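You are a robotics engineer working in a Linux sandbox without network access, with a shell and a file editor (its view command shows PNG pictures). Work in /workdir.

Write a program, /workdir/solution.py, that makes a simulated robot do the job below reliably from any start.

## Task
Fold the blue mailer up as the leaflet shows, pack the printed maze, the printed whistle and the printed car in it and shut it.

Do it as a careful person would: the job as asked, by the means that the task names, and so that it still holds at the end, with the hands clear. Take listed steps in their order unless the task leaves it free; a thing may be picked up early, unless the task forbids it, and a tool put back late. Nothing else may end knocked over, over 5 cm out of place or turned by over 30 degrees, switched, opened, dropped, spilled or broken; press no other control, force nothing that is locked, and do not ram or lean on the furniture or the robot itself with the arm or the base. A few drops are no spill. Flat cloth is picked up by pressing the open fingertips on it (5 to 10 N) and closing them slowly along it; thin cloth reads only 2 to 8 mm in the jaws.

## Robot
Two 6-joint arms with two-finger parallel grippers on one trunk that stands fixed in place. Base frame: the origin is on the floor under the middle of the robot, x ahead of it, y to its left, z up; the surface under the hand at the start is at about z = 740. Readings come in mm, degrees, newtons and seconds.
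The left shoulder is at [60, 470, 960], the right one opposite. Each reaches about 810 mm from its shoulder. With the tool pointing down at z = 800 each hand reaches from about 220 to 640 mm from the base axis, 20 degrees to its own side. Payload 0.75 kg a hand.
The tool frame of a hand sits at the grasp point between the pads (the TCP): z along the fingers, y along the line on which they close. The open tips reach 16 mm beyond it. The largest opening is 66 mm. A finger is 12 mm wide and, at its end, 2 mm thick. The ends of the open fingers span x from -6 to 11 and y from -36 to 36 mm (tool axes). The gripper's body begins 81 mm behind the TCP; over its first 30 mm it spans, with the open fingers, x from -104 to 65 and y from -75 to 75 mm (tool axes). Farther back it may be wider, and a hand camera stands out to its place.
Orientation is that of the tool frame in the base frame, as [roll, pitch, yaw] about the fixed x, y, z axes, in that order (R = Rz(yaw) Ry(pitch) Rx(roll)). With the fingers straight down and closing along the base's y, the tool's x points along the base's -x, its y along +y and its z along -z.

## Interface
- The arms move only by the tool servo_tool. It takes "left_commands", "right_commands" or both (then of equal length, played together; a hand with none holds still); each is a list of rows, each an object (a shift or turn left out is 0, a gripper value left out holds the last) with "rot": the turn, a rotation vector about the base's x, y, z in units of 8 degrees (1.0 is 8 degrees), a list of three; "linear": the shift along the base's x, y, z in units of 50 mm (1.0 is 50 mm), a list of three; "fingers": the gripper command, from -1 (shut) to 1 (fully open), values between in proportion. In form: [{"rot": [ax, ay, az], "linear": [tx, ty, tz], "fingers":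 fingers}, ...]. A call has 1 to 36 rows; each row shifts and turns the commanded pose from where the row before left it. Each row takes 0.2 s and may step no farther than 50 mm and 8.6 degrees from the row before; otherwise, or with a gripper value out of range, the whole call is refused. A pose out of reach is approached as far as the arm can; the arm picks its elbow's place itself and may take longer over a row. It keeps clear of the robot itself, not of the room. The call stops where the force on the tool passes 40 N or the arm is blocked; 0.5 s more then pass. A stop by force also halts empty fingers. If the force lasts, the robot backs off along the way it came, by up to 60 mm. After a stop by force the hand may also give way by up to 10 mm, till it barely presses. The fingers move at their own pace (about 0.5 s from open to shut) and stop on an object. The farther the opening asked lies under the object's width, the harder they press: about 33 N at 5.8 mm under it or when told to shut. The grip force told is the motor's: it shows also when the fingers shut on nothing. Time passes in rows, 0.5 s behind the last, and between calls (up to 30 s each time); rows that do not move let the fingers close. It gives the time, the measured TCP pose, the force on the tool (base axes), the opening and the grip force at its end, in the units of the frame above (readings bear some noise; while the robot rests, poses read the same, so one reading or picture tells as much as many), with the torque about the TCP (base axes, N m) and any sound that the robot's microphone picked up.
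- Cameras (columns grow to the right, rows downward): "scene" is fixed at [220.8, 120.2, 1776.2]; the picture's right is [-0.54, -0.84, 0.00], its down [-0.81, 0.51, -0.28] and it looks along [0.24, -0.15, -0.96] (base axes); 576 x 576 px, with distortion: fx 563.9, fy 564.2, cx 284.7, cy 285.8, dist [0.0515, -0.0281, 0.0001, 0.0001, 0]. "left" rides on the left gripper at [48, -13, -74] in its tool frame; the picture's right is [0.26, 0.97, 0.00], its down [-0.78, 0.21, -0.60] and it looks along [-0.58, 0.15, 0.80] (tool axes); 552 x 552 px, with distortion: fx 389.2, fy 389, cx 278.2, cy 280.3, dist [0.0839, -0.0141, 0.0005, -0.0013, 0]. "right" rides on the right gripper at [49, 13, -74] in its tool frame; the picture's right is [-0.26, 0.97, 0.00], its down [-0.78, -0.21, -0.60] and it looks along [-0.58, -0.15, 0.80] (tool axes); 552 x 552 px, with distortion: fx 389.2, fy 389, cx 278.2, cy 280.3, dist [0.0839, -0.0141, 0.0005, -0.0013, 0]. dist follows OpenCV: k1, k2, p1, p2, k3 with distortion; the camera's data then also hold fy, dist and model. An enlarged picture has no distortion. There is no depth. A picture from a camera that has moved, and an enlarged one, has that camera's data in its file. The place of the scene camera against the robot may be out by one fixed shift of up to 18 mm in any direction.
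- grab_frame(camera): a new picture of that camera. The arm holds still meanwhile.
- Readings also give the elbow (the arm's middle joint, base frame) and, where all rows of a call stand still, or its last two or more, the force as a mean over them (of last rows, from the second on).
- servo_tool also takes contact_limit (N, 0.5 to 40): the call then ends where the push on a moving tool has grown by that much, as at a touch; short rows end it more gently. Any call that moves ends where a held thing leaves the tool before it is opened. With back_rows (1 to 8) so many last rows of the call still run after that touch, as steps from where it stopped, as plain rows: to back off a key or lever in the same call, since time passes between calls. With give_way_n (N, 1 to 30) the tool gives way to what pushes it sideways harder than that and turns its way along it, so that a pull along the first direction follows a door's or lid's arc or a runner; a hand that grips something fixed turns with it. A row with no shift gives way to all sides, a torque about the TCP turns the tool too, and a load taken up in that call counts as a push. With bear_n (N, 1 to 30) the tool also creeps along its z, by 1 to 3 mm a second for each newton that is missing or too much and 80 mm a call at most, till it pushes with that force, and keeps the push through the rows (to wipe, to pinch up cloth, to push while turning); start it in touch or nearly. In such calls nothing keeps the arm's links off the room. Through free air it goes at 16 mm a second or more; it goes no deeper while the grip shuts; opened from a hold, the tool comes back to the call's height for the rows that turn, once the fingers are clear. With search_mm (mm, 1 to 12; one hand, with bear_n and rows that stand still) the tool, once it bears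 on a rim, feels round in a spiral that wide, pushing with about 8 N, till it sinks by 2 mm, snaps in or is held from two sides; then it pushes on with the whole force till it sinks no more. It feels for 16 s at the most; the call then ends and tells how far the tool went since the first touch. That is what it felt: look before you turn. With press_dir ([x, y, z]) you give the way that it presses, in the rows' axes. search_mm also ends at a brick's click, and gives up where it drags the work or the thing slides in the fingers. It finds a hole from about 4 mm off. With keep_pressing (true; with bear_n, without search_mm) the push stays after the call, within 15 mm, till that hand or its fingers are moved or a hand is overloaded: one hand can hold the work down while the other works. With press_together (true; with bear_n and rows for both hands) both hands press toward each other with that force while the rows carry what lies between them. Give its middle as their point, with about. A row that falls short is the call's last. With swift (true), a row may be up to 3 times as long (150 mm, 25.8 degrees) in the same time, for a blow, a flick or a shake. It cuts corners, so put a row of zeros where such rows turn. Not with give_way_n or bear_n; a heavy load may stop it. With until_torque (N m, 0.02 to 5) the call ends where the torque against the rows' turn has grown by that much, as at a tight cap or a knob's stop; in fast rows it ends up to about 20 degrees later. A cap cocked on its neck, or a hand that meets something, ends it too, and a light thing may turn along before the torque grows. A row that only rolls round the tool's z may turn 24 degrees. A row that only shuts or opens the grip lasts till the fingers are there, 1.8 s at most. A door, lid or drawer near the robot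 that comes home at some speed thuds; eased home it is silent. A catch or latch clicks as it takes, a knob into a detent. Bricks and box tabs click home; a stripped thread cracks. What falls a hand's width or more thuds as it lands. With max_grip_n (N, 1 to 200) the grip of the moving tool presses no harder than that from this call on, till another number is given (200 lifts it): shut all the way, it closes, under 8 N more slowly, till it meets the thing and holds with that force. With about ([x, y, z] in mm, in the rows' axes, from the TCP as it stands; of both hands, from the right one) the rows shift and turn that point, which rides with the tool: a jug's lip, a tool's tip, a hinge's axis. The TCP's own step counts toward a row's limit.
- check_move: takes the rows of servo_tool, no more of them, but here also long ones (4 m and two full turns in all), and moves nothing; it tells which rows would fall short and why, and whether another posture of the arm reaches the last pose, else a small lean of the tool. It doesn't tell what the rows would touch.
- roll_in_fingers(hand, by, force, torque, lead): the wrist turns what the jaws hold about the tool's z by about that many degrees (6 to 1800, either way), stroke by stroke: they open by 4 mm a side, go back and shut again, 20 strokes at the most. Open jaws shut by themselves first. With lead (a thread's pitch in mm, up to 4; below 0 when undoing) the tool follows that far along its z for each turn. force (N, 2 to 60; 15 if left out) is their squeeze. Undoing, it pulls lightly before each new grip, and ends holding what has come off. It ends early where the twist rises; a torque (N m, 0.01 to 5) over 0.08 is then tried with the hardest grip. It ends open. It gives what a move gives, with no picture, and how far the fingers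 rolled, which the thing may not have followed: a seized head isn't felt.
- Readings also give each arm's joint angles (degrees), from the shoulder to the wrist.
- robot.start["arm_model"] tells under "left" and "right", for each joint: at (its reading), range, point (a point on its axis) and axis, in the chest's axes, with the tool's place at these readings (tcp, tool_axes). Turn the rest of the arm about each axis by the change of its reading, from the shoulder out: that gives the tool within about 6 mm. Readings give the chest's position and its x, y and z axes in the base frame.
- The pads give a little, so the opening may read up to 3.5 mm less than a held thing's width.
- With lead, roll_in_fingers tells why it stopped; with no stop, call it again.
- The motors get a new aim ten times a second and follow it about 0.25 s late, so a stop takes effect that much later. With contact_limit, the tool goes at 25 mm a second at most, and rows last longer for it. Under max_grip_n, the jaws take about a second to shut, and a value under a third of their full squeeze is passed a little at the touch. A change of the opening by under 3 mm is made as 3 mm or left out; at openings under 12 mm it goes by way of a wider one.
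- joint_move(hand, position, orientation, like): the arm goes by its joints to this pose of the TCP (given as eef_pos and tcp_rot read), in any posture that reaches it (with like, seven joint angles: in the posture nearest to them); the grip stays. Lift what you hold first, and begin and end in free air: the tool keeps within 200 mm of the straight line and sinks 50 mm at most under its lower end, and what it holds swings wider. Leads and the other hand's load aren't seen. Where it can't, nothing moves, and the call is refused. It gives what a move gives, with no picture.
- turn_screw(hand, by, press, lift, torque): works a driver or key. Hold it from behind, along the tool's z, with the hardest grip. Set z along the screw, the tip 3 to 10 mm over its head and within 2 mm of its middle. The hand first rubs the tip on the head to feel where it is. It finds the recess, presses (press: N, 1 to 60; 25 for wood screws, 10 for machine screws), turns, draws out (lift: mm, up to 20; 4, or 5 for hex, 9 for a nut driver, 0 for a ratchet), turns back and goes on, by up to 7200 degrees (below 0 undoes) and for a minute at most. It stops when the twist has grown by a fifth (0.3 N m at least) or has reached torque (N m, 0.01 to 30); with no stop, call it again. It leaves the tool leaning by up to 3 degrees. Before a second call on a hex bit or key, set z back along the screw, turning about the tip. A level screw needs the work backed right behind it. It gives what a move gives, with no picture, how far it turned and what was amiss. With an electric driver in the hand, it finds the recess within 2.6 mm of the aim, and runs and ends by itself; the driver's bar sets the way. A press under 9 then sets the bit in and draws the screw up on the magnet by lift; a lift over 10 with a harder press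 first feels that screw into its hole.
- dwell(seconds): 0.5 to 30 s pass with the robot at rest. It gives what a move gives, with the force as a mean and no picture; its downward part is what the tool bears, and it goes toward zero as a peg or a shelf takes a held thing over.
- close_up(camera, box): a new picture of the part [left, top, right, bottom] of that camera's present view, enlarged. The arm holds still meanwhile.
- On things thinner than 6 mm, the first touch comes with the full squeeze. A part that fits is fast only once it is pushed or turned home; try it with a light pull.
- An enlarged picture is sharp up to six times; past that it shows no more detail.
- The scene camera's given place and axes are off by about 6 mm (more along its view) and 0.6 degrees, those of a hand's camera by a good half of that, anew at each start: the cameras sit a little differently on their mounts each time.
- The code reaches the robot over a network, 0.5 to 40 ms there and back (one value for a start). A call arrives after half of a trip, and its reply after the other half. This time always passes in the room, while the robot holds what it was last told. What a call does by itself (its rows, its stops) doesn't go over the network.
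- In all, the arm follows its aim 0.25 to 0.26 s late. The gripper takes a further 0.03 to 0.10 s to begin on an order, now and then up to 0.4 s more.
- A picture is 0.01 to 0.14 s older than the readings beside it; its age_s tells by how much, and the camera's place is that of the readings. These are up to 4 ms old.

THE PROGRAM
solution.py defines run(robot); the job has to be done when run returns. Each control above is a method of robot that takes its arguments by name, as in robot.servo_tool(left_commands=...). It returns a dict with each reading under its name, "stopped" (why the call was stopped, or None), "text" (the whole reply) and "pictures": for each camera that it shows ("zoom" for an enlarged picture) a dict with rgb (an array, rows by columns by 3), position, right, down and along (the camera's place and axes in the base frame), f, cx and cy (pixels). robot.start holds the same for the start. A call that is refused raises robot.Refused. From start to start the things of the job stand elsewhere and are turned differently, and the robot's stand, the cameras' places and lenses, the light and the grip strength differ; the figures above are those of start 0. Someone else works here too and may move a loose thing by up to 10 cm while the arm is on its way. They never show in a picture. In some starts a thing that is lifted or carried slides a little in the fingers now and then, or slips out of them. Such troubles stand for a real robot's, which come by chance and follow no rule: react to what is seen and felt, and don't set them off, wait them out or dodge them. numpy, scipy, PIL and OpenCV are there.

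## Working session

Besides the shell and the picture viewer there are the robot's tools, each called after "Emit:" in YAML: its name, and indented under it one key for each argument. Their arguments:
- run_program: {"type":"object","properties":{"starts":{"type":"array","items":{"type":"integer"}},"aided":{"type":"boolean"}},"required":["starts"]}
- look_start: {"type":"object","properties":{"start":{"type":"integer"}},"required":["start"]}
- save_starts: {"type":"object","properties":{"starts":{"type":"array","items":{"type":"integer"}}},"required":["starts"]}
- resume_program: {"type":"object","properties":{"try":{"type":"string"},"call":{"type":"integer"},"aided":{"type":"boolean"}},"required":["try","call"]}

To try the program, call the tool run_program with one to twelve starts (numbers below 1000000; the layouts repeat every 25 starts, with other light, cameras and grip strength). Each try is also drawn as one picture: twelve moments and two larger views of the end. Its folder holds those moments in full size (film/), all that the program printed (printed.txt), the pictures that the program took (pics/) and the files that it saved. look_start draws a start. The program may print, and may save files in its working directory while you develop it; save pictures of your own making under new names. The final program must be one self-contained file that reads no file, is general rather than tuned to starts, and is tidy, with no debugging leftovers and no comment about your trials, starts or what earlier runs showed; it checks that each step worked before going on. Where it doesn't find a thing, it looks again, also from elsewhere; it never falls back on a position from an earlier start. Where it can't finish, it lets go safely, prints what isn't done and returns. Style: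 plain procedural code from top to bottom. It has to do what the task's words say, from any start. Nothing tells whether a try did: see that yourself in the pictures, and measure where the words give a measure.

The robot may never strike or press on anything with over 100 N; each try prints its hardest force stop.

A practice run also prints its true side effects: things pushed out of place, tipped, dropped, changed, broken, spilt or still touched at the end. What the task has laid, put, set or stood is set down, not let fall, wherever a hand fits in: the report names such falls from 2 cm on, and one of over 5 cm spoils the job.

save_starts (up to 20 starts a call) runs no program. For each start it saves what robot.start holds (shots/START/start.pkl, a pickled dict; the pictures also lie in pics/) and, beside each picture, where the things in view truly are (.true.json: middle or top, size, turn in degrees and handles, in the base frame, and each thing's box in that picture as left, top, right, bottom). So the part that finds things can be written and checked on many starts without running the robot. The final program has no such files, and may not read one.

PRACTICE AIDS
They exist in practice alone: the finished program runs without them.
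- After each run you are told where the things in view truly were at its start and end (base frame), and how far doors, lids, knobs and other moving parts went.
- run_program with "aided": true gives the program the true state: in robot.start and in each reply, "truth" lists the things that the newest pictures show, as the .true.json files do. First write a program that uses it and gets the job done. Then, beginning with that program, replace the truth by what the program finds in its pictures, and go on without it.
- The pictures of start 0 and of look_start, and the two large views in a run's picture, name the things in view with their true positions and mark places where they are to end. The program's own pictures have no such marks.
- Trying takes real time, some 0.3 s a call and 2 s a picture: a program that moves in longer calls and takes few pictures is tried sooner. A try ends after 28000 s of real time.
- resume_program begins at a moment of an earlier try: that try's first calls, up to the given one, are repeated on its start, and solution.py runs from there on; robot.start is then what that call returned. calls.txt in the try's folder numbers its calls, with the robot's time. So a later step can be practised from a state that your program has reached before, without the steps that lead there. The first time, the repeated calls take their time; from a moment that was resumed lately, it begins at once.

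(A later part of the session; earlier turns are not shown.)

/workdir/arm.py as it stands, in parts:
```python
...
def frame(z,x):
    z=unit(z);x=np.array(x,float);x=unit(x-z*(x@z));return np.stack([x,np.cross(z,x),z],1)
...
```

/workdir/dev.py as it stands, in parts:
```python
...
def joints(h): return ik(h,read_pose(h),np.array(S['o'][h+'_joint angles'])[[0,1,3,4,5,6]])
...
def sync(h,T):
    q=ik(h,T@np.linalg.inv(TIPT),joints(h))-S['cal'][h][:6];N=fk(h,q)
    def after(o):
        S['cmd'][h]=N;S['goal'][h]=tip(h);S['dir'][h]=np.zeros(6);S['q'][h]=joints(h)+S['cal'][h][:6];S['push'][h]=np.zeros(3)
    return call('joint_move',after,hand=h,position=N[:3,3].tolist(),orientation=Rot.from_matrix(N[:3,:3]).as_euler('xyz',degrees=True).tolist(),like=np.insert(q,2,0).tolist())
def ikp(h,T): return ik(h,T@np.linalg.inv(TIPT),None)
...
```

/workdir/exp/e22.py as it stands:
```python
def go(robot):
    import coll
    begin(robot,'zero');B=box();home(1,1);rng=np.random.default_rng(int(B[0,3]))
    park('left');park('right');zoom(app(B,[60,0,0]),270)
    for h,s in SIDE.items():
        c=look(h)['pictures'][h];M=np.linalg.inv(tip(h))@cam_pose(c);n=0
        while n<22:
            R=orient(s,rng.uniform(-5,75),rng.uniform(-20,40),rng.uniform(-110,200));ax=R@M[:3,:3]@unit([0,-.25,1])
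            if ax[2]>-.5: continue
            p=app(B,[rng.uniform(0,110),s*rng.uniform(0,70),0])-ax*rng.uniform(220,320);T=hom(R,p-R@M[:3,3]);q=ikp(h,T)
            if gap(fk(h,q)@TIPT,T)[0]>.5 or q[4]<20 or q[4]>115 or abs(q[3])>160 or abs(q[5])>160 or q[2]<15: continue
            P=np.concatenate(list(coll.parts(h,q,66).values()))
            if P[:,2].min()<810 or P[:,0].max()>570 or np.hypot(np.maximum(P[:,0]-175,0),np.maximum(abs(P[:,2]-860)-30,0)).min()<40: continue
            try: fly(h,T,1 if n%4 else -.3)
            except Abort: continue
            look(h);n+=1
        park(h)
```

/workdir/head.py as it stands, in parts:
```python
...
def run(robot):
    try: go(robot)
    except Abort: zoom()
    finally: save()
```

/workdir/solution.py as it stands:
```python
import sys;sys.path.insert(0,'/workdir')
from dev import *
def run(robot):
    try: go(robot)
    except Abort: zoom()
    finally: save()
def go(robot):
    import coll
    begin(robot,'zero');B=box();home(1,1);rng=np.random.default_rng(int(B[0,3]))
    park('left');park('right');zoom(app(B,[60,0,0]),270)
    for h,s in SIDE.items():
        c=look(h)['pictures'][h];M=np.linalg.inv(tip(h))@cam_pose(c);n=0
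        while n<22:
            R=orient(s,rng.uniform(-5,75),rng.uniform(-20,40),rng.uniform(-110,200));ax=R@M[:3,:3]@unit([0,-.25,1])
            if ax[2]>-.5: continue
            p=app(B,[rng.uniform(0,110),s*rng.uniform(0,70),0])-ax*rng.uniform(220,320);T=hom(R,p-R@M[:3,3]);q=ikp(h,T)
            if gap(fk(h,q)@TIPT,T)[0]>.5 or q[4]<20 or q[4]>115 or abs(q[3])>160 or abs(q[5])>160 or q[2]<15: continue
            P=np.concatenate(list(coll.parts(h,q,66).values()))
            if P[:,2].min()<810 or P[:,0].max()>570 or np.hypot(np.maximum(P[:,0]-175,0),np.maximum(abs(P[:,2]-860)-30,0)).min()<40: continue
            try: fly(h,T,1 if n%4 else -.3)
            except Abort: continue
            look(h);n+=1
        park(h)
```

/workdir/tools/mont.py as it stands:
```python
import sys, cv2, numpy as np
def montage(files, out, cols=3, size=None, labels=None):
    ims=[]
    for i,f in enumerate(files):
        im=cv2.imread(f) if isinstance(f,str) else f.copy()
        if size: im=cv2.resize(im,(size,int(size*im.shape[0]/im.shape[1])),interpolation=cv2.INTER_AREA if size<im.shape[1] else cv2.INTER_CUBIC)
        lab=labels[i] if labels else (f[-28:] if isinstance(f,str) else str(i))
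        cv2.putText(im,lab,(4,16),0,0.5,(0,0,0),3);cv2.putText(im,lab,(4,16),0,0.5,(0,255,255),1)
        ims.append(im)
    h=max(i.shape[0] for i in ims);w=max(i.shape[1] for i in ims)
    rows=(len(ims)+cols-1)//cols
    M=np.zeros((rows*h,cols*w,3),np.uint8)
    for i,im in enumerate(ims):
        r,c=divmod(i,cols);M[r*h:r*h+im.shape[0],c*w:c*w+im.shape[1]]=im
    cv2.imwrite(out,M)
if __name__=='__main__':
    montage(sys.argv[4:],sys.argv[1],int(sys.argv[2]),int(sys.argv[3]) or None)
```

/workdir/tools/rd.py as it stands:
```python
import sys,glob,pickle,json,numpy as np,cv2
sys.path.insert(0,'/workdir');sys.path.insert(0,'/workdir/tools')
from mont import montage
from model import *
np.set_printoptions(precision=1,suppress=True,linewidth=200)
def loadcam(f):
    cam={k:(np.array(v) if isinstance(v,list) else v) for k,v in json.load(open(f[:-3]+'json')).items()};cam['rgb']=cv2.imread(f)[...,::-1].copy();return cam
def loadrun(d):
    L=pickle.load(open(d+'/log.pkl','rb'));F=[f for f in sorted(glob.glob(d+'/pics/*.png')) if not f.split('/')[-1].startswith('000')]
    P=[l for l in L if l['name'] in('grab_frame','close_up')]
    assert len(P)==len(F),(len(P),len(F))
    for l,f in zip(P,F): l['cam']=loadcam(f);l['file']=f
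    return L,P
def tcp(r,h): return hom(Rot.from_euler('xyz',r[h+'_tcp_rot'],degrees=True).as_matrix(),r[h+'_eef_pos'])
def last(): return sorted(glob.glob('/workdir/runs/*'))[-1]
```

```bash
cd /workdir; for r in 024 026 039 042 048 052 054 057 059; do echo "== $r"; sed -n '/^def go(robot)/,$p' runs/${r}_*/solution.py | tail -n +2 | cut -c1-260; done; head -c 2300 runs/042_*/out.txt
```

```text
== 024
    begin(robot,resume=('023_start3',25))
    unhold('left');hold('left',pose([-15,45,0],lean('left',28),[0,-1,0]),16);show('hold','left')
    back1();zoom()
== 026
    begin(robot,resume=('023_start3',25))
    unhold('left');hold('left',pose([-30,45,0],lean('left',28),[0,-1,0]),16);show('hold','left')
    back1();unhold('left');go1('right',[up(S['goal']['right'],60)])
    drag((390,-100,0),dict(left=(-10,140),right=(-10,-140)))
    hold('left',pose([0,205,0],lean('left',15),[-1,0,0]),14);show('hold','left')
    back2();unhold('left');go1('right',[up(S['goal']['right'],60)]);zoom()
    hold('left',pose([-20,25,0],lean('left',30),[0,-1,0]),16);show('hold','left')
    pry('right',(-59,-35),(-1,0),65,42,x=(0,1,0),t=9);zoom()
    P=raise_wall('right',(-59,-35),(-1,0),65,ang()['front'],60,(0,1,0));zoom()
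== 039
    begin(robot,resume=('026_start3',52));h='right'
    back2();unhold('left');go1(h,[up(S['goal'][h],60)]);park(h);front()
    front_ear(h,100,2);nip(h,-1,20);park(h,-1);ear(h,1);park(h);show('end',h);zoom()
== 042
    begin(robot,resume=('039_start3',63));h='right'
    front();show('front',h)
    ear(h,-1);ear(h,1);hold3(h);h='left';unhold(h);ear(h,-1);ear(h,1);park(h);show('end',h);zoom()
== 048
    begin(robot,resume=('042_start3',113));h='right'
    hold3(h);h='left';unhold(h);ear(h,1,148,15,(19,17,16),43);ear(h,-1,148,15,(19,17,16),43);nudge_walls(h)
    pry2(h,(-10,158.4),(0,1),70.9,38,9,-U,8,22,.5,10);side1(h);side2(h)
== 052
    begin(robot,resume=('051_start3',230));h='right';B=box();s=-1
    T=pose([-12,s*90,27],-Z,U,B)
    go1(h,[S['goal'][h]],max_grip_n=20)
    go1(h,[blend(S['goal'][h],T,t) for t in (.3,.6,1,1,1,1)],f=-1,step=9);show('shut',h)
    go1(h,[T]*3);show('shut',h)
    go1(h,[T]*3,p=[0,0,-14]);show('down',h)
    go1(h,[T]*3,p=[0,0,-22]);show('down',h)
    go1(h,[T]*3,f=0,max_grip_n=200);show('open',h);go1(h,[up(T,100)])
    park(h);unhold('left');park('left');zoom(app(B,[0,0,40]),150)
== 054
    begin(robot,resume=('053_start3',246));B=box()
    unhold('right',60);park('right');show('free','right')
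    hold_top('left',10);h='right';tuck(h);zoom(app(B,[0,0,80]),170);wing(h);park(h);zoom(app(B,[0,0,80]),170)
== 057
    begin(robot,resume=('054_start3',249));B=box()
    hold4('left');wing('right');park('right');unhold('left');park('left')
    hold4('right');wing('left');tuck('left');park('left');unhold('right');park('right');zoom(app(B,[0,0,80]),170)
== 059
    begin(robot,resume=('058_start3',273));B=box()
    unhold4('left')
    hold4('right');wing('left');park('left');unhold4('right');zoom(app(B,[0,0,80]),170)
    hold_top('right');close('left');shut('left');park('left');unhold('right');park('right');wait(10);show('end','left');zoom(app(B,[0,0,60]),150)
  close 70 r.cube/other.housing=14
  close 71 r.cube/other.housing=14
  close 72 r.cube/other.housing=15
74 in N=9 H=25 c=0.5 t=9 r e -1,1,1 F -21,-8,7 w66 back=86 box=387,-94,741,1,0
75 up r e -4,-1,-3 F -11,0,-4 w66 front=35 box=389,-93,741,2,0
78 off r e -2,-0,0 F 7,7,-4 w66 front=15
80 arc r e -6,3,1 F -9,-4,-4 w66 front=45
81 arc r e -2,2,2 F -11,-6,2 w66 front=87
82 arc r e -2,-0,-1 F 1,2,4 w66 front=42
90 arc r e 1,1,1 F -1,1,-5 w40 front=71 box=387,-91,744,2,1
91 arc r e -1,1,-1 F -9,-7,3 w41 front=103 box=388,-91,742,3,1
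92 arc r e -3,0,3 F -14,-10,11 w41 front=139 earFL=-5 earFR=-3 box=389,-91,741,3,0
94 held r e -0,1,-1 F -3,-2,14 w39 front=149 earFL=-34 earFR=-34 box=390,-90,741,3,0
95 arc r e -2,-0,-1 F 6,8,-5 w40 front=89 earFL=-17 earFR=-17 box=390,-90,742,3,0
96 off r e -3,1,-1 F -0,-0,-6 w40 
97 front r e -3,0,-1 F 9,4,-1 w0 
100 ear50 r e -2,-0,-3 F -7,-4,5 w0 earFR=42
101 ear100 r e -1,-1,-1 F -5,-5,4 w0 front=87 earFR=99
102 ear152 r e -0,0,-0 F -6,-4,5 w0 front=82 earFR=158
103 held r e 1,3,-1 F -1,-0,2 w0 box=389,-90,742,3,0
  close 104 r.rail/innerR=3 r.rail/table=7
105 off r e -2,2,-1 F 6,3,-7 w0 earFR=94
108 ear50 r e 0,-1,-1 F 9,-0,-6 w0 earBR=47
109 ear100 r e -2,-1,-2 F 7,1,-7 w0 earBR=97
110 ear152 r e -2,-0,-2 F -7,-5,5 w0 back=79 earBR=151
111 held r e -1,1,-3 F -2,-0,3 w0 earBR=153
113 off r e -3,0,-2 F 8,2,-7 w0 earBR=92
117 hold r e -4,1,-1 F 2,3,30 w66 
122 ear50 l e 2,1,-1 F -6,5,4 w0 earFL=-10 box=417,-105,742,-7,0
123 ear100 l e 0,1,-1 F -6,6,4 w0 front=84 back=77 box=425,-125,741,-11,0
124 ear152 l e 1,-0,1 F -6,5,4 w0 front=86 earFL=-12 box=425,-126,741,-12,0
125 held l e 1,-3,1 F -3,1,3 w0 
  close 126 l.rail/table=7
127 off l e 0,0,-1 F 6,-5,-5 w0 
no way left 40 -50 [ 27.1  76.6  16.   51.1  85.7 171.5]
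```

```bash
cd /workdir; cat runs/054_*/out.txt | head -16 | cut -c1-170; echo; cat runs/052_*/out.txt | grep -v close | tail -42 | cut -c1-150
```

```text
249 free r e -0,1,-1 F -0,1,-5 w0 back=89 topR=94 innerR=85 box=388,-89,742,3,0
  close 251 l.cube/wingL=5
  close 252 l.cube/wingL=5
UNREACHABLE left [383.    0.9 813. ] [  46.3   35.9   93.2   55.7   30.6 -175.1]

232 shut r e -1,2,1 F 0,1,-6 w13 topR=71 innerR=102 earFR=89 earBR=89
233 shut r e -0,1,1 F -1,-2,-8 w9 topR=69 innerR=110
234 down r e -0,0,1 F 7,4,3 w9 
235 down r e 0,1,1 F 8,4,13 w9 topR=71
236 open r e -1,2,1 F -1,-2,-5 w33 topR=77 innerR=102
```

```bash
mkdir -p /workdir/src; cd /workdir/src; cat > 1_model.py <<'E'
"""Fold the blue mailer as the leaflet shows, pack the three printed toys in it and shut it.

Units are mm, degrees and newtons. Poses are 4x4 matrices; a hand's pose is that of the point
midway between its fingertips. The box frame lies on the table under the middle of the mailer's
floor, with u toward the lid and v to the left. A hand's own coordinates (u, w, z) mirror v so
that w points to that hand's side.
"""
from types import SimpleNamespace

import cv2
import numpy as np
from numpy.linalg import inv, norm
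from scipy.ndimage import map_coordinates
from scipy.optimize import least_squares
from scipy.spatial import cKDTree
from scipy.spatial.transform import Rotation

S = SimpleNamespace()  # all that is known about the robot and the job; run() fills it
U, V, Z = np.eye(3)
SIDE = {'left': 1, 'right': -1}
OTHER = {'left': 'right', 'right': 'left'}
TABLE = 740.0
CARD = 3.0
OPEN = 66.0


class Setback(Exception):
    """A move could not be made; the step may be tried again."""


class GiveUp(Exception):
    """The job cannot go on."""


# ---------------------------------------------------------------- geometry

def sin(angle):
    return np.sin(np.radians(angle))


def cos(angle):
    return np.cos(np.radians(angle))


def bearing(vector):
    return np.degrees(np.arctan2(vector[1], vector[0]))


def unit(vector):
    return np.asarray(vector, float) / (norm(vector, axis=-1, keepdims=True) + 1e-12)


def turn(vector):
    """Rotation matrix of a rotation vector in degrees."""
    return cv2.Rodrigues(np.radians(np.asarray(vector, float)))[0]


def turn_vector(matrix):
    return Rotation.from_matrix(matrix).as_rotvec(degrees=True)


def axes(z, x):
    """Orientation with the given z axis and its x axis as near to x as can be."""
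    z = unit(z)
    x = unit(x - z * np.dot(x, z))
    return np.stack([x, np.cross(z, x), z], 1)


def pose(rotation, position):
    matrix = np.eye(4)
    matrix[:3, :3], matrix[:3, 3] = rotation, position
    return matrix


def shift(vector):
    return pose(np.eye(3), vector)


def flat_pose(x, y, yaw, z=TABLE):
    return pose(turn(yaw * Z), [x, y, z])


def small_pose(values):
    return pose(turn(values[3:6]), values[:3])


def apply(frame, points):
    return np.asarray(points, float) @ frame[:3, :3].T + frame[:3, 3]


def up(frame, height):
    return shift(height * Z) @ frame


def back(frame, distance):
    return frame @ shift(-distance * Z)


def gap(a, b):
    """Distance and angle between two poses."""
    cosine = (np.sum(a[:3, :3] * b[:3, :3]) - 1) / 2
    return norm(a[:3, 3] - b[:3, 3]), np.degrees(np.arccos(np.clip(cosine, -1, 1)))


def blend(a, b, share):
    rotation = turn(share * turn_vector(b[:3, :3] @ a[:3, :3].T)) @ a[:3, :3]
    return pose(rotation, a[:3, 3] + share * (b[:3, 3] - a[:3, 3]))


def sweep(start, end, step):
    """Values after start up to end, no more than step apart."""
    return np.linspace(start, end, int(abs(end - start) / step) + 2)[1:]


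# ---------------------------------------------------------------- the mailer as hinged panels

WALL_U, WALL_W, HEIGHT = 59.0, 93.2, 65.0  # hinges of the walls, and their height
EAR_W, WING_W, LID_U, TUCK_U = 89.8, 82.2, 124.0, 238.6
EAR = [(62.2, 89.8), (62.2, 141.5), (66, 145.5), (106.5, 145.5), (120.5, 120.5), (122.8, 89.8)]
WING = [(126.7, 82.2), (128.5, 90), (139, 109), (149, 120), (166, 132), (176, 138.7), (213.5, 138.7), (233, 82.2)]
SLOT = [(19.4, 84.6), (44.3, 84.6), (44.3, 89.5), (19.4, 89.5)]


def ring(corners, flip_u=1, flip_v=1):
    """Mirrored polygon, counter-clockwise."""
    corners = np.array(corners, float) * [flip_u, flip_v]
    return corners if cv2.contourArea(corners.astype(np.float32), True) > 0 else corners[::-1]


def both_halves(half):
    return ring(half + [(u, -v) for u, v in half[::-1]])


def list_panels():
    """name: (parent, point on the hinge, hinge axis, outline in the flat blank)"""
    panels = {
        'floor': (None, None, None, both_halves([(-59, 93.2), (59, 93.2)])),
        'front': ('floor', -WALL_U * U, V,
                  both_halves([(-59, 89.8), (-124, 89.8), (-124, 11), (-116.2, 7.8), (-113, 1)])),
        'back': ('floor', WALL_U * U, -V, both_halves([(59, 89.8), (124, 89.8)])),
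        'lid': ('back', LID_U * U, -V, both_halves([(124, 82.2), (238.6, 82.2)])),
        'tuck': ('lid', TUCK_U * U, -V, both_halves([(238.6, 78), (277, 78), (288, 75), (296, 67), (299, 56)])),
    }
    for side, s in SIDE.items():
        for name, parent, hinge, outline, flip_u in (
                ('outer', 'floor', WALL_W, [(-60.6, 93.2), (60.6, 93.2), (60.6, 158.4), (-60.6, 158.4)], 1),
                ('top', side + ' outer', 158.4, [(-56.6, 158.4), (56.6, 158.4), (56.6, 164.9), (-56.6, 164.9)], 1),
                ('inner', side + ' top', 164.9, [(-56.5, 164.9), (56.5, 164.9), (53.5, 229.3), (-53.5, 229.3)], 1),
                ('front ear', 'front', EAR_W, EAR, -1), ('back ear', 'back', EAR_W, EAR, 1),
                ('wing', 'lid', WING_W, WING, 1)):
            panels[side + ' ' + name] = (parent, s * hinge * V, s * U, ring(outline, flip_u, s))
    return panels


PANELS = list_panels()
NAMES = list(PANELS)
SLOTS = [ring(SLOT, a, b)[::-1] for a in (1, -1) for b in (1, -1)]
MAP_ORIGIN = np.array([130, 240])


def draw_blank():
    """Number of the panel at each half millimetre of the flat blank; -1 beside it."""
    picture = np.full((960, 870), -1, np.int16)
    for number, outline in [(k, PANELS[name][3]) for k, name in enumerate(NAMES)] + [(-1, slot) for slot in SLOTS]:
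        cv2.fillPoly(picture, [np.round((outline + MAP_ORIGIN) * 2).astype(np.int32)], number)
    return picture


BLANK = draw_blank()


def panel_at(points):
    cells = np.clip((points[..., :2] + MAP_ORIGIN) * 2 + 0.5, 0, [869, 959]).astype(int)
    return BLANK[cells[..., 1], cells[..., 0]]


def sample_outlines():
    """Points along all panel edges: their panel, place, outward normal and whether the edge is a cut."""
    rows = []
    for number, name in enumerate(NAMES):
        for outline in [PANELS[name][3]] + (SLOTS if name == 'floor' else []):
            for a, b in zip(outline, np.roll(outline, -1, 0)):
                count, along = int(norm(b - a) / 5), unit(b - a)
                rows += [[number, *(a + (i + 0.5) / count * (b - a)), 0, along[1], -along[0], 0] for i in range(count)]
    rows = np.array(rows)
    points, normals = rows[:, 1:4], rows[:, 4:]
    return rows[:, 0].astype(int), points, normals, panel_at(points + normals) < 0


EDGE_PANEL, EDGE_POINT, EDGE_NORMAL, EDGE_CUT = sample_outlines()


def panel_frames(box, angles):
    """For each panel, the pose that takes it from the flat blank to where it is."""
    frames = {'floor': up(box, CARD / 2)}
    for name in NAMES[1:]:
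        parent, point, axis, _ = PANELS[name]
        rotation = turn(axis * angles[name])
        frames[name] = frames[parent] @ pose(rotation, point - rotation @ point)
    return np.array(list(frames.values()))


def panel_frame(name, changes=None):
    """A panel's pose in the box frame, with some fold angles changed."""
    return panel_frames(np.eye(4), {**S.angles, **(changes or {})})[NAMES.index(name)]


def carried_by(name):
    """The panel and all that hang on it."""
    return [name] + [n for child in NAMES if PANELS[child][0] == name for n in carried_by(child)]


def card_cloud():
    """Points all over the mailer as it stands."""
    grid = np.mgrid[-124:300:4, -230:231:4, 0:1].reshape(3, -1).T
    grid = grid[panel_at(grid) >= 0]
    points, owner = np.r_[grid, EDGE_POINT], np.r_[panel_at(grid), EDGE_PANEL]
    return place_points(panel_frames(S.box, S.angles), owner, points)


def place_points(frames, owner, points, directions=False):
    turned = np.einsum('nij,nj->ni', frames[owner, :3, :3], points)
    return turned if directions else turned + frames[owner, :3, 3]


E
cat > 2_motion.py <<'E'
# ---------------------------------------------------------------- arms

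UPPER_ARM, ELBOW_BEND, FOREARM, WRIST_TO_TIP, TCP_TO_TIP = 305.94, 11.31, 300.0, 216.0, 16.0
JOINT_LOW = np.array([-175, -104, 2, -175, 12, -175])  # the wrist stays bent one way, clear of its singularity
JOINT_HIGH = np.array([175, 70, 178, 175, 126, 175])
JOINT_PLAY = np.array([0.17, 1.1, 0.5, 0.2, 0.27, 0.3])  # degrees by which friction holds a joint back
JOINT_SAG = np.array([0, 0.18, 0.08, 0.55, 0, 0])  # degrees for each N m of the arm's weight
JOINT_STIFFNESS = np.array([1.9, 4.2, 4.0, 0.6, 1.3, 0.3])  # N m for each degree


def shoulder(hand):
    return np.array([60, 470.0 * SIDE[hand], 960])


def chain(hand, q):
    """Pose of the fingertips, and the points and axes of the six joints."""
    s, base = SIDE[hand], shoulder(hand)
    waist = turn(-s * q[0] * Z)
    elbow = base + UPPER_ARM * (waist @ turn((q[1] + ELBOW_BEND) * V))[:, 2]
    forearm = waist @ turn((q[1] + q[2]) * V)
    wrist = elbow + FOREARM * forearm[:, 2]
    rolled = forearm @ turn(-s * q[3] * Z)
    tool = rolled @ turn(q[4] * V) @ turn(-s * q[5] * Z)
    return (pose(tool, wrist + WRIST_TO_TIP * tool[:, 2]), np.array([base, base, elbow, wrist, wrist, wrist]),
            np.array([-s * Z, waist[:, 1], waist[:, 1], -s * forearm[:, 2], rolled[:, 1], -s * tool[:, 2]]))


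def forward(hand, q):
    return chain(hand, q)[0]


def inverse(hand, tips):
    """Joint angles for a pose of the fingertips, or for the nearest that the arm stretches to."""
    s = SIDE[hand]
    wrist = tips[:3, 3] - WRIST_TO_TIP * tips[:3, 2] - shoulder(hand)
    reach = np.clip(norm(wrist), 20, UPPER_ARM + FOREARM - 0.5)
    at_shoulder = np.degrees(np.arccos((UPPER_ARM ** 2 + reach ** 2 - FOREARM ** 2) / (2 * UPPER_ARM * reach)))
    at_wrist = np.degrees(np.arccos((FOREARM ** 2 + reach ** 2 - UPPER_ARM ** 2) / (2 * FOREARM * reach)))
    slope = bearing([wrist[2], norm(wrist[:2])])
    rest = (turn(bearing(wrist) * Z) @ turn((slope + at_wrist) * V)).T @ tips[:3, :3]
    return np.array([-s * bearing(wrist), slope - at_shoulder - ELBOW_BEND, at_wrist + at_shoulder + ELBOW_BEND,
                     -s * bearing(rest[:2, 2]), bearing([rest[2, 2], norm(rest[:2, 2])]),
                     -s * bearing([-rest[2, 0], rest[2, 1]])])


def reachable(hand, tips, margin=0):
    q = inverse(hand, tips)
    stretch = norm(tips[:3, 3] - WRIST_TO_TIP * tips[:3, 2] - shoulder(hand))
    return (stretch < UPPER_ARM + FOREARM - 0.5 - margin
            and (q > JOINT_LOW + margin).all() and (q < JOINT_HIGH - margin).all())


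def give(hand, q, push):
    """How far each joint yields to the arm's weight and to pushing with the fingertips."""
    tips, points, spin = chain(hand, q)
    weight = np.cross(spin, apply(tips, -106 * Z) - points)[:, 2]
    weight[1] += np.cross(spin[1], points[2] + points[3] / 2 - 1.5 * points[1])[2]
    weight[2] += np.cross(spin[2], (points[3] - points[2]) / 2)[2]
    return (JOINT_SAG * 8.83 * weight + np.cross(spin, tips[:3, 3] - points) @ push / JOINT_STIFFNESS) / 1000


def read_pose(hand):
    rotation = Rotation.from_euler('xyz', S.reading[hand + '_tcp_rot'], degrees=True).as_matrix()
    return back(pose(rotation, S.reading[hand + '_eef_pos']), -TCP_TO_TIP)


def true_pose(hand):
    return forward(hand, inverse(hand, read_pose(hand)) + S.offsets[hand])


def opening(hand):
    return S.reading[hand + '_width']


def call(control, **arguments):
    try:
        reply = getattr(S.robot, control)(**arguments)
    except S.robot.Refused as refusal:
        raise Setback(str(refusal))
    if 'left_eef_pos' in reply:
        S.reading = {key: value for key, value in reply.items() if key != 'pictures'}
    S.clicks += str(reply.get('heard', '')).count('click')
    return reply


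def dwell(seconds):
    call('dwell', seconds=seconds)


def jump(hand, tips):
    """Go by the robot's own planner; this also makes the commanded pose known."""
    q = inverse(hand, tips) - S.offsets[hand]
    tcp = back(forward(hand, q), TCP_TO_TIP)
    call('joint_move', hand=hand, position=tcp[:3, 3].tolist(), like=np.insert(q, 2, 0).tolist(),
         orientation=Rotation.from_matrix(tcp[:3, :3]).as_euler('xyz', degrees=True).tolist())
    S.command[hand], S.goal[hand], S.drift[hand], S.trail[hand] = tcp, true_pose(hand), np.zeros(6), []
    S.unsure.discard(hand)


def straight_way(start, stops, step):
    way = []
    for stop in stops:
        distance, angle = gap(start, stop)
        count = max(1, int(np.ceil(max(distance / step, angle / 6) - 1e-3)))
        way += [blend(start, stop, (i + 1) / count) for i in range(count)]
        start = stop
    return way


def joint_way(hand, start, stops):
    way, q = [], inverse(hand, start)
    for stop in stops:
        change = inverse(hand, stop) - q
        poses = [forward(hand, q + share * change) for share in np.linspace(0, 1, 9)]
        distance, angle = 8 * np.max([gap(a, b) for a, b in zip(poses, poses[1:])], 0)
        count = int(max(distance / 35, angle / 7, abs(change).max() / 10)) + 1
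        way += [forward(hand, q + (i + 1) / count * change) for i in range(count)]
        q = q + change
    return way


def servo_rows(hand, way, widths, push):
    """Rows that make the soft arm follow the way; each aims ahead by what the joints will yield."""
    rows, q = [], inverse(hand, S.goal[hand])
    for tips, width in zip(way, widths):
        q, before = inverse(hand, tips), q
        S.drift[hand] = np.clip(S.drift[hand] + (q - before) / 0.08, -1, 1)
        force = push(tips) if callable(push) else push
        aim = q - S.offsets[hand] + JOINT_PLAY * S.drift[hand] + give(hand, q, force)
        last, command = S.command[hand], back(forward(hand, aim), TCP_TO_TIP)
        distance, angle = gap(last, command)
        command = blend(last, command, 1 / max(1, distance / 49, angle / 8.4))
        rows.append({'linear': ((command[:3, 3] - last[:3, 3]) / 50).tolist(),
                     'rot': (turn_vector(command[:3, :3] @ last[:3, :3].T) / 8).tolist()})
        if width is not None:
            rows[-1]['fingers'] = float(2 * width / OPEN - 1)
        S.command[hand], S.goal[hand] = command, tips
        S.trail[hand].append(tips)
    return rows


def play(ways, jaws=None, pushes=None, **options):
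    """Run one pose a row with one hand or both. jaws: the opening, one for all rows or one for each."""
    for hand, way in ways.items():
        if not all(reachable(hand, tips) for tips in way):
            raise Setback('out of reach')
    count = max(len(way) for way in ways.values())
    ways = {hand: way + way[-1:] * (count - len(way)) for hand, way in ways.items()}
    widths = jaws if isinstance(jaws, list) else [jaws] * count
    for first in range(0, count, 36):
        part = slice(first, first + 36)
        rows = {hand + '_commands': servo_rows(hand, way[part], widths[part], (pushes or {}).get(hand, 0 * Z))
                for hand, way in ways.items()}
        stopped = call('servo_tool', **rows, **options)['stopped']
        if stopped:
            for hand in SIDE:
                S.command[hand], S.goal[hand] = back(read_pose(hand), TCP_TO_TIP), true_pose(hand)
                S.unsure.add(hand)
            raise Setback(stopped)


def go(hand, stops, step=15, jaws=None, push=0 * Z, **options):
    """Move through the stops on straight lines, step mm a row."""
    play({hand: straight_way(S.goal[hand], stops, step)}, jaws, {hand: push}, **options)


def stay(hand, rows=2, **options):
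    go(hand, [S.goal[hand]] * rows, **options)


def held_back(hand, direction):
    """How far the hand has stayed behind its goal along a direction, as when it touches something."""
    return (S.goal[hand][:3, 3] - true_pose(hand)[:3, 3]) @ direction


# ---------------------------------------------------------------- free ways

def loft(sections, step):
    """Surface points of a body given by sections (distance behind the fingertips, x from, x to, y from, y to)."""
    points = []
    for a, b in zip(sections, sections[1:]):
        layers = np.linspace(a, b, int((b[0] - a[0]) / step) + 2)
        for number, (depth, x0, x1, y0, y1) in enumerate(layers):
            points += [(x, y, -depth) for x in np.linspace(x0, x1, int((x1 - x0) / step) + 2)
                       for y in np.linspace(y0, y1, int((y1 - y0) / step) + 2)
                       if number in (0, len(layers) - 1) or x in (x0, x1) or y in (y0, y1)]
    return np.array(points)


def block(near, far, *section):
    return loft([(near, *section), (far, *section)], 10)


FINGER = loft([(0, -5, 6, 0, 2), (50, -24, 15, 5, 24), (72, -32, 25, 7, 26.5), (90, -25, 20, 5, 27)], 6)
HAND_BODY = np.r_[block(90, 118, -22, 18, -77, 77), block(118, 216, -30, 28, -32, 32),
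                  block(110, 157, -120, -65, -25, 25), block(118, 150, -65, -22, -20, 20)]
HAND_CAMERA = np.r_[block(84, 110, 37, 61, -12, 12), block(98, 108, 18, 37, -4, 4)]
TUBE = np.array([(30 * cos(a), 30 * sin(a), length) for a in range(0, 360, 36) for length in range(-25, 300, 20)])
CLUTTER_TOP = TABLE + 22
TRUNK_FRONT, TRUNK_MIDDLE, TRUNK_HALF = 175, 860, 30
LEAFLET_X = 615


def arm_cloud(hand, tips, width):
    """Points all over a hand and its forearm."""
    finger = FINGER + width / 2 * V
    points = chain(hand, inverse(hand, tips))[1]
    return np.r_[apply(tips, np.r_[finger, finger * [1, -1, 1], HAND_BODY, HAND_CAMERA - 13 * SIDE[hand] * V]),
                 apply(pose(axes(points[2] - points[3], V + Z), points[3]), TUBE)]


def obstacles(hand):
    other = OTHER[hand]
    return cKDTree(np.r_[card_cloud(), arm_cloud(other, S.goal[other], opening(other))])


def clearance(hand, tips, width, tree, ground=CLUTTER_TOP):
    """Room between the arm and the mailer, the other arm, the trunk, the leaflet and the things on the table."""
    if not reachable(hand, tips):
        return -100
    points = arm_cloud(hand, tips, width)
    x, z = points[:, 0], points[:, 2]
    trunk = np.hypot(np.maximum(x - TRUNK_FRONT, 0), np.maximum(abs(z - TRUNK_MIDDLE) - TRUNK_HALF, 0))
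    leaflet = LEAFLET_X - x + np.maximum(z - TABLE - 60, 0) / 5 + 60 * (z < TABLE + 100)
    return min(tree.query(points, distance_upper_bound=40)[0].min(), trunk.min(), leaflet.min(), z.min() - ground, 40)


DETOURS = [(0, 0, 0), (0, 60, 40), (-50, 60, 60), (0, 130, 70), (-50, 140, 100), (0, 200, 100), (-100, 260, 60)]


def fly(hand, target, jaws=None):
    """Go through free air, by a detour to the hand's own side if need be."""
    tree, start = obstacles(hand), S.goal[hand]
    width = max(opening(hand), jaws or 0)
    wanted = min(24, *(clearance(hand, tips, width, tree) - 2 for tips in (start, target)))
    detours = [shift(np.multiply(detour, [1, SIDE[hand], 1])) for detour in DETOURS]
    best, best_way = min(5, max(wanted - 4, -10)), None
    for i, j in sorted(np.ndindex(len(detours), len(detours)), key=sum):
        stops = [detours[i] @ start] * (i > 0) + [detours[j] @ target] * (j > 0) + [target]
        if not all(reachable(hand, stop) for stop in stops):
            continue
        way, room = joint_way(hand, start, stops), 40
        for tips in way:
            room = min(room, clearance(hand, tips, width, tree))
            if room <= best:
                break
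        if room > best:
            best, best_way = room, way
            if room >= wanted:
                break
    if best_way is None:
        raise Setback('no free way')
    play({hand: best_way}, jaws)
    S.trail[hand] = [target]


def tilt(hand, out, near, yaw):
    """Orientation of a hand that leans to its own side by out and toward the robot by near.

    At yaw 0 its camera faces the robot, at 90 its own side, at 180 the far side of the table.
    """
    s = SIDE[hand]
    return turn([-s * out, -near, 0]) @ axes(-Z, np.array([cos(yaw), -s * sin(yaw), 0]))


def at(hand, place, leaning):
    """Pose from a hand's own box coordinates (u, w, z) and its (out, near, yaw)."""
    return S.box @ pose(tilt(hand, *leaning), np.multiply(place, [1, SIDE[hand], 1]))


def finger_at(tips, side, width=OPEN):
    """The pose that puts the finger on the given side of the hand where the middle of the tips was."""
    return tips @ shift(-np.sign(tips[:3, 1] @ side) * width / 2 * V)


def rest_pose(hand):
    return pose(tilt(hand, 0, 0, 180), [360, 340 * SIDE[hand], 930])


def park(hand):
    fly(hand, rest_pose(hand))


def retreat(hand):
    """Leave the work back along the way that led into it."""
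    trail, S.trail[hand] = S.trail[hand], []
    if len(trail) > 1:
        nearest = int(np.argmin([sum(gap(S.goal[hand], tips)) for tips in trail]))
        go(hand, trail[nearest::-1], 20)
    S.trail[hand] = []
    if S.holder == hand:
        S.holder = None


E
cat > 3_vision.py <<'E'
# ---------------------------------------------------------------- seeing the mailer

def camera_pose(picture):
    return pose(np.stack([picture['right'], picture['down'], picture['along']], 1), picture['position'])


def make_view(picture, camera):
    """A picture with its camera's pose, its tone (0 on wood, 1 on blue card) and a mask of the grey robot."""
    rgb = cv2.GaussianBlur(picture['rgb'].astype(np.float32), (0, 0), 0.7)
    blueness = (rgb[..., 2] - rgb[..., 0]) / (rgb[..., 2] + rgb[..., 0] + 12)
    card = np.median(np.r_[blueness[blueness > 0.15], [0.35] * 500])
    wood = np.median(np.r_[blueness[(blueness < -0.18) & (rgb[..., 0] > 90)], [-0.33] * 500])
    tone = np.clip((blueness - wood) / (card - wood), 0, 1)
    grey = ((tone > 0.17) & (tone < 0.62)).astype(np.uint8)
    robot = cv2.dilate(cv2.morphologyEx(grey, cv2.MORPH_OPEN, np.ones((9, 9))), np.ones((7, 7)))
    lens = np.array([[picture['f'], 0, picture['cx']], [0, picture.get('fy', picture['f']), picture['cy']], [0, 0, 1]])
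    return SimpleNamespace(rgb=rgb, tone=tone, robot=robot, camera=camera, lens=lens,
                           dist=np.array(picture.get('dist', np.zeros(5)), float))


def hand_view(hand):
    picture = call('grab_frame', camera=hand)['pictures'][hand]
    q = inverse(hand, read_pose(hand))
    view = make_view(picture, forward(hand, q + S.offsets[hand] - S.slack[hand] * S.drift[hand]) @ S.mount[hand])
    view.q, view.drift = q, S.drift[hand]
    return view


def scene_view():
    picture = call('grab_frame', camera='scene')['pictures']['scene']
    return make_view(picture, camera_pose(picture))


def project(view, points, camera=None):
    camera = view.camera if camera is None else camera
    local = (points - camera[:3, 3]) @ camera[:3, :3]
    xy = local[..., :2] / np.maximum(local[..., 2:], 1)
    square = np.minimum((xy ** 2).sum(-1, keepdims=True), 2)
    xy = xy * (1 + view.dist[0] * square + view.dist[1] * square ** 2) + (
        2 * xy * (xy @ view.dist[[3, 2]])[..., None] + square * view.dist[[3, 2]])
    return xy * view.lens.diagonal()[:2] + view.lens[:2, 2]


def sample(image, pixels, outside=0):
    return map_coordinates(image, [pixels[..., 1], pixels[..., 0]], order=1, cval=outside)


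def distance_to_card(eye, points, frames):
    """How far from the eye the rays through the points first meet card."""
    origin = np.einsum('kj,kji->ki', eye - frames[:, :3, 3], frames[:, :3, :3])[:, None]
    rays = unit(points - eye) @ frames[:, :3, :3]
    length = -origin[..., 2] / (rays[..., 2] + 1e-9)
    met = (panel_at(origin + length[..., None] * rays) == np.arange(len(frames))[:, None]) & (length > 0)
    return np.where(met, length, np.inf).min(0, initial=np.inf)


def visible_edges(view, frames, names=NAMES):
    """Where the picture should turn from blue to not blue: at the outline and beside the brown cut edges."""
    chosen = np.isin(EDGE_PANEL, [NAMES.index(name) for name in names])
    owner, eye = EDGE_PANEL[chosen], view.camera[:3, 3]
    middle = place_points(frames, owner, EDGE_POINT[chosen])
    outward = place_points(frames, owner, EDGE_NORMAL[chosen], True)
    to_eye, face = unit(eye - middle), frames[owner, :3, 2]
    side = np.sign((face * to_eye).sum(1))[:, None]
    across = np.cross(np.cross(face, outward), to_eye)
    weight, facing = norm(across, axis=1), (outward * to_eye).sum(1)
    across = unit(across) * np.sign((across * (outward * abs((face * to_eye).sum(1))[:, None]
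                                               - side * face * facing[:, None])).sum(1))[:, None]
    near, far = middle + side * face * CARD / 2, middle - side * face * CARD / 2
    stripe = EDGE_CUT[chosen] & (facing > 0.35 * weight)
    inside = distance_to_card(eye, near - 2.5 * across, frames)
    beyond = distance_to_card(eye, np.where(facing[:, None] > 0, far, near) + 3 * across, frames)
    reach = norm(eye - middle, axis=1)
    seen = (inside > reach - 4) & ((middle - eye) @ view.camera[:3, 2] > 40) & (weight > 0.3)
    use = np.r_[seen & np.isfinite(inside) & (stripe | np.isinf(beyond)),
                seen & stripe & np.isfinite(beyond) & (beyond > reach + 4)]
    points, across = np.r_[near, far][use], np.r_[across, -across][use]
    pixels = project(view, points)
    along = project(view, points + np.cross(across, unit(eye - points))) - pixels
    normals = unit(along[:, ::-1] * [1, -1])
    normals *= np.sign(((project(view, points + across) - pixels) * normals).sum(1))[:, None]
    local = np.r_[EDGE_POINT[chosen] + side * Z * CARD / 2, EDGE_POINT[chosen] - side * Z * CARD / 2][use]
    return SimpleNamespace(owner=np.r_[owner, owner][use], local=local, points=points, pixels=pixels,
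                           normals=normals, weight=np.r_[weight, weight][use])


def edge_match(view, pixels, normals, slack):
    """For each expected edge, 1 if one is there within slack pixels, 0 if not; and whether it is in plain view."""
    blurred = view.__dict__.setdefault('blurred', {})
    if slack not in blurred:
        disc = cv2.getStructuringElement(cv2.MORPH_ELLIPSE, (2 * slack - 1, 2 * slack - 1))
        blue = np.clip((view.tone - 0.5) / 0.3, 0, 1)
        blurred[slack] = [cv2.GaussianBlur(image, (0, 0), slack / 3) for image in (blue, 1 - cv2.erode(blue, disc))]
    blue, not_blue = blurred[slack]
    in_view = sample(view.robot, pixels, 1) == 0
    return sample(blue, pixels - slack * normals) * sample(not_blue, pixels) * in_view, in_view


def edge_score(view, edges, slack, pixels=None):
    match, in_view = edge_match(view, edges.pixels if pixels is None else pixels, edges.normals, slack)
    return (match - 0.25 * in_view) @ edges.weight


def slack_pixels(view, box, millimetres):
    return int(np.ceil(1 + millimetres * view.lens[0, 0] / norm(view.camera[:3, 3] - box[:3, 3])))


def search_place(views, box, angles, names, span, twist, step):
    """The box pose, up to span mm and twist degrees from the given one, whose edges fit the pictures best."""
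    shifts = np.mgrid[-span:span + 1:step, -span:span + 1:step, 0:1].reshape(3, -1).T
    yaws = np.arange(-twist, twist + 0.1, step / 3)
    scores = np.zeros((len(yaws), len(shifts)))
    for view in views:
        edges = visible_edges(view, panel_frames(box, angles), names)
        every = slice(None, None, 1 + len(edges.points) * scores.size // 4000000)
        edges = SimpleNamespace(**{key: value[every] for key, value in vars(edges).items()})
        for row, yaw in zip(scores, yaws):
            points = (edges.points - box[:3, 3]) @ turn(yaw * Z).T + box[:3, 3]
            row += edge_score(view, edges, slack_pixels(view, box, 0.8 * step), project(view, points + shifts[:, None]))
    row, column = np.unravel_index(scores.argmax(), scores.shape)
    return shift(shifts[column]) @ box @ flat_pose(0, 0, yaws[row], 0)


def search_angle(views, box, angles, name, low, high):
    """The fold angle between low and high whose edges fit the pictures best."""
    values = np.arange(low, high + 0.1, 1.5 if name in ('back', 'lid') else 2.5)
    scores = [sum(edge_score(view, visible_edges(view, frames, carried_by(name)), slack_pixels(view, box, 2.5))
                  for view in views)
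              for frames in (panel_frames(box, {**angles, name: value}) for value in values)]
    return values[np.argmax(scores - 0.02 * abs(values - angles[name]))]


def locate_edges(image, pixels, normals, reach):
    """The steepest fall of the image along each normal: where it is and how steep."""
    steps = np.arange(-reach - 1, reach + 1.01, 0.25)
    profile = sample(image, pixels[:, None] + steps[:, None] * normals[:, None], np.nan)
    fall = np.nan_to_num(profile[:, :-8] - profile[:, 8:])
    best = (fall * (1 - 0.3 * (steps[4:-4] / reach) ** 2)).argmax(1)
    inner = (best > 0) & (best < fall.shape[1] - 1)
    return pixels + steps[best + 4, None] * normals, fall[np.arange(len(best)), best] * inner


def measured_edges(view, frames, reach):
    """The expected edges that the picture shows, with the pixels at which it shows them."""
    edges = visible_edges(view, frames)
    edges.pixels, fall = locate_edges(view.tone, edges.pixels, edges.normals, reach)
    good = (fall > 0.22) & (sample(view.robot, edges.pixels, 1) == 0) & (
        sample(view.tone, edges.pixels - 2 * edges.normals) > 0.7)
    return SimpleNamespace(**{key: value[good] for key, value in vars(edges).items()})


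def edge_errors(view, edges, points, camera=None):
    return ((project(view, points, camera) - edges.pixels) * edges.normals).sum(1) * edges.weight


def refine(views, box, angles):
    """Fit the box pose and all fold angles to the edges; each camera may be a little out of place."""
    first = np.array([angles[name] for name in NAMES[1:]])
    spread = np.r_[4, 4, 1.5, np.where(abs(first) < 4, 1.0, 3.0), [0.3] * 3 * len(views)]

    def state(x):
        return box @ flat_pose(*x[:3], 0), dict(zip(NAMES[1:], first + x[3:len(NAMES) + 2]))

    def errors(x):
        frames = panel_frames(*state(x))
        return np.concatenate([edge_errors(view, edges, place_points(frames, edges.owner, edges.local) + misplaced)
                               for view, edges, misplaced in zip(views, found, x[len(NAMES) + 2:].reshape(-1, 3))])

    x = np.zeros(len(spread))
    for reach in (8, 5, 3):
        found = [measured_edges(view, panel_frames(*state(x)), reach) for view in views]
        x = least_squares(lambda x: np.r_[soften(errors(x), reach / 4) / 2, x / spread], x, max_nfev=8).x
    return state(x)


def soften(errors, scale):
    """Errors whose squares grow only slowly beyond scale, so that stray edges count little."""
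    return np.sign(errors) * scale * np.sqrt(np.log1p((errors / scale) ** 2))


def fit_quality(views, box, angles, names=NAMES):
    """The share of the expected edges that the pictures show, and how many were expected."""
    shown = expected = 0
    for view in views:
        edges = visible_edges(view, panel_frames(box, angles), names)
        match, in_view = edge_match(view, edges.pixels, edges.normals, slack_pixels(view, box, 2))
        shown, expected = shown + (match > 0.3).sum(), expected + in_view.sum()
    return shown / (expected + 5), expected


def track(views, ranges):
    """Update the box pose and the fold angles. ranges: panels that may have moved much, and between which angles."""
    moved = [n for name in ranges for n in carried_by(name)]
    steady = [name for name in NAMES if name not in moved]
    for searches in ([(12, 4, 3)], [(120, 32, 8), (9, 4, 3)]):
        box, angles = S.box, dict(S.angles)
        for search in searches:
            box = search_place(views, box, angles, steady, *search)
        for name, (low, high) in ranges.items():
            angles[name] = search_angle(views, box, angles, name, low, high)
        box, angles = refine(views, box, angles)
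        share, expected = fit_quality(views, box, angles)
        if share > 0.6 and expected > 30:
            S.box, S.angles = box, angles
            return True
    return False


def view_pose(hand, target, leaning, distance):
    """The hand pose from which its camera sees the target above the fingers."""
    rotation = tilt(hand, *leaning)
    sight = apply(S.mount[hand], distance * unit([0, -0.22, 1]))
    return pose(rotation, target - rotation @ sight)


WATCH = [((10, 0, 225), 330), ((60, 5, 85), 360)]  # from the front corner and from the side: leaning, distance


def look(hand, ranges=None, place=(10, 30, 30)):
    """See how the mailer stands, with one hand's camera from two places; if in doubt, look from elsewhere too."""
    views = []
    for farther in (0, 70):
        target = apply(S.box, np.multiply(place, [1, SIDE[hand], 1]))
        stops = [view_pose(hand, target, leaning, distance + farther) for leaning, distance in WATCH]
        tree = obstacles(hand)
        for stop in sorted(stops, key=lambda stop: gap(S.goal[hand], stop)[1]):
            for aside in range(0, 200, 20):
                if clearance(hand, shift(aside * SIDE[hand] * V) @ stop, OPEN, tree) > 25:
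                    fly(hand, shift(aside * SIDE[hand] * V) @ stop, OPEN)
                    views.append(hand_view(hand))
                    break
        if track(views, ranges or {}):
            return
    raise Setback('the mailer is not where it was')


# ---------------------------------------------------------------- calibration on the flat blank

FINGER_LINES = np.array([[(8.5, 1.1, -0.1), (14.5, 14.4, -30.1)], [(6.1, -0.1, -1.6), (-4.9, 0.1, -2.5)],
                         [(-0.5, -0.25, -0.3), (-11.1, 2.7, -30.3)]])  # the outline of a finger near its tip
FINGER_INWARD = np.array([(-1, 0, 0), (0, 1, -1), (1, 1, 0)])
CALIBRATION_VIEWS = [((0, 0, 180), 330), ((25, -15, 235), 250), ((45, 5, 170), 240), ((15, 15, 120), 330),
                     ((65, 0, 90), 250), ((30, 30, 45), 330), ((50, 15, 0), 250), ((10, 20, -10), 240)]


def find_blank():
    """Find the flat blank in the scene picture; failing that, from above with the hands too."""
    views = [scene_view()]
    for hand in (None, 'right', 'left'):
        if hand:
            jump(hand, view_pose(hand, np.array([340, 40 * SIDE[hand] - 60, TABLE]), (10, 0, 200), 480))
            views.append(hand_view(hand))
            jump(hand, rest_pose(hand))
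        for view in views:
            for yaw in (0, -40, 40):
                box = search_place([view], flat_pose(310, -100, yaw), S.angles, NAMES, 180, 24, 9)
                box = search_place([view], box, S.angles, NAMES, 9, 4, 3)
                fit = locate_camera(view, box)
                if fit and fit.share > 0.75 and fit.count > 150:
                    S.box = box
                    return
    raise GiveUp('the flat mailer was not found')


def locate_camera(view, box):
    """The camera's pose in the frame of the flat blank and its weight, or None if too little of the blank shows."""
    given, frames = view.camera, panel_frames(box, S.angles)
    x = np.zeros(6)
    for reach in (14, 8, 5, 3):
        edges = measured_edges(view, frames, reach)
        result = least_squares(lambda x: np.r_[
            soften(edge_errors(view, edges, edges.points, given @ small_pose(x)), reach / 4), x[:3] / 25, x[3:] / 6], x)
        x = result.x
        view.camera = given @ small_pose(x)
    share, expected = fit_quality([view], box, S.angles)
    found, view.camera = view.camera, given
    if share < 0.6 or expected < 40:
        return None
    spread = inv(result.jac.T @ result.jac) + np.diag([0.5] * 3 + [0.07] * 3) ** 2
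    return SimpleNamespace(camera=inv(box) @ found, weight=np.linalg.cholesky(inv(spread)).T,
                           share=share, count=len(edges.points))


def finger_edges(views, mount):
    """Points on the outline of the open fingers, and where the pictures show them."""
    view, colour = views[0], np.mean([abs(view.rgb[..., 2] - view.rgb[..., 0]) for view in views], 0)
    shares = np.linspace(0.15, 0.85, 8)[:, None, None]
    points = (FINGER_LINES[:, 0] + shares * (FINGER_LINES[:, 1] - FINGER_LINES[:, 0])).reshape(-1, 3) + OPEN / 2 * V
    points, along, inward = (np.r_[rows, rows * [1, -1, 1]] for rows in (
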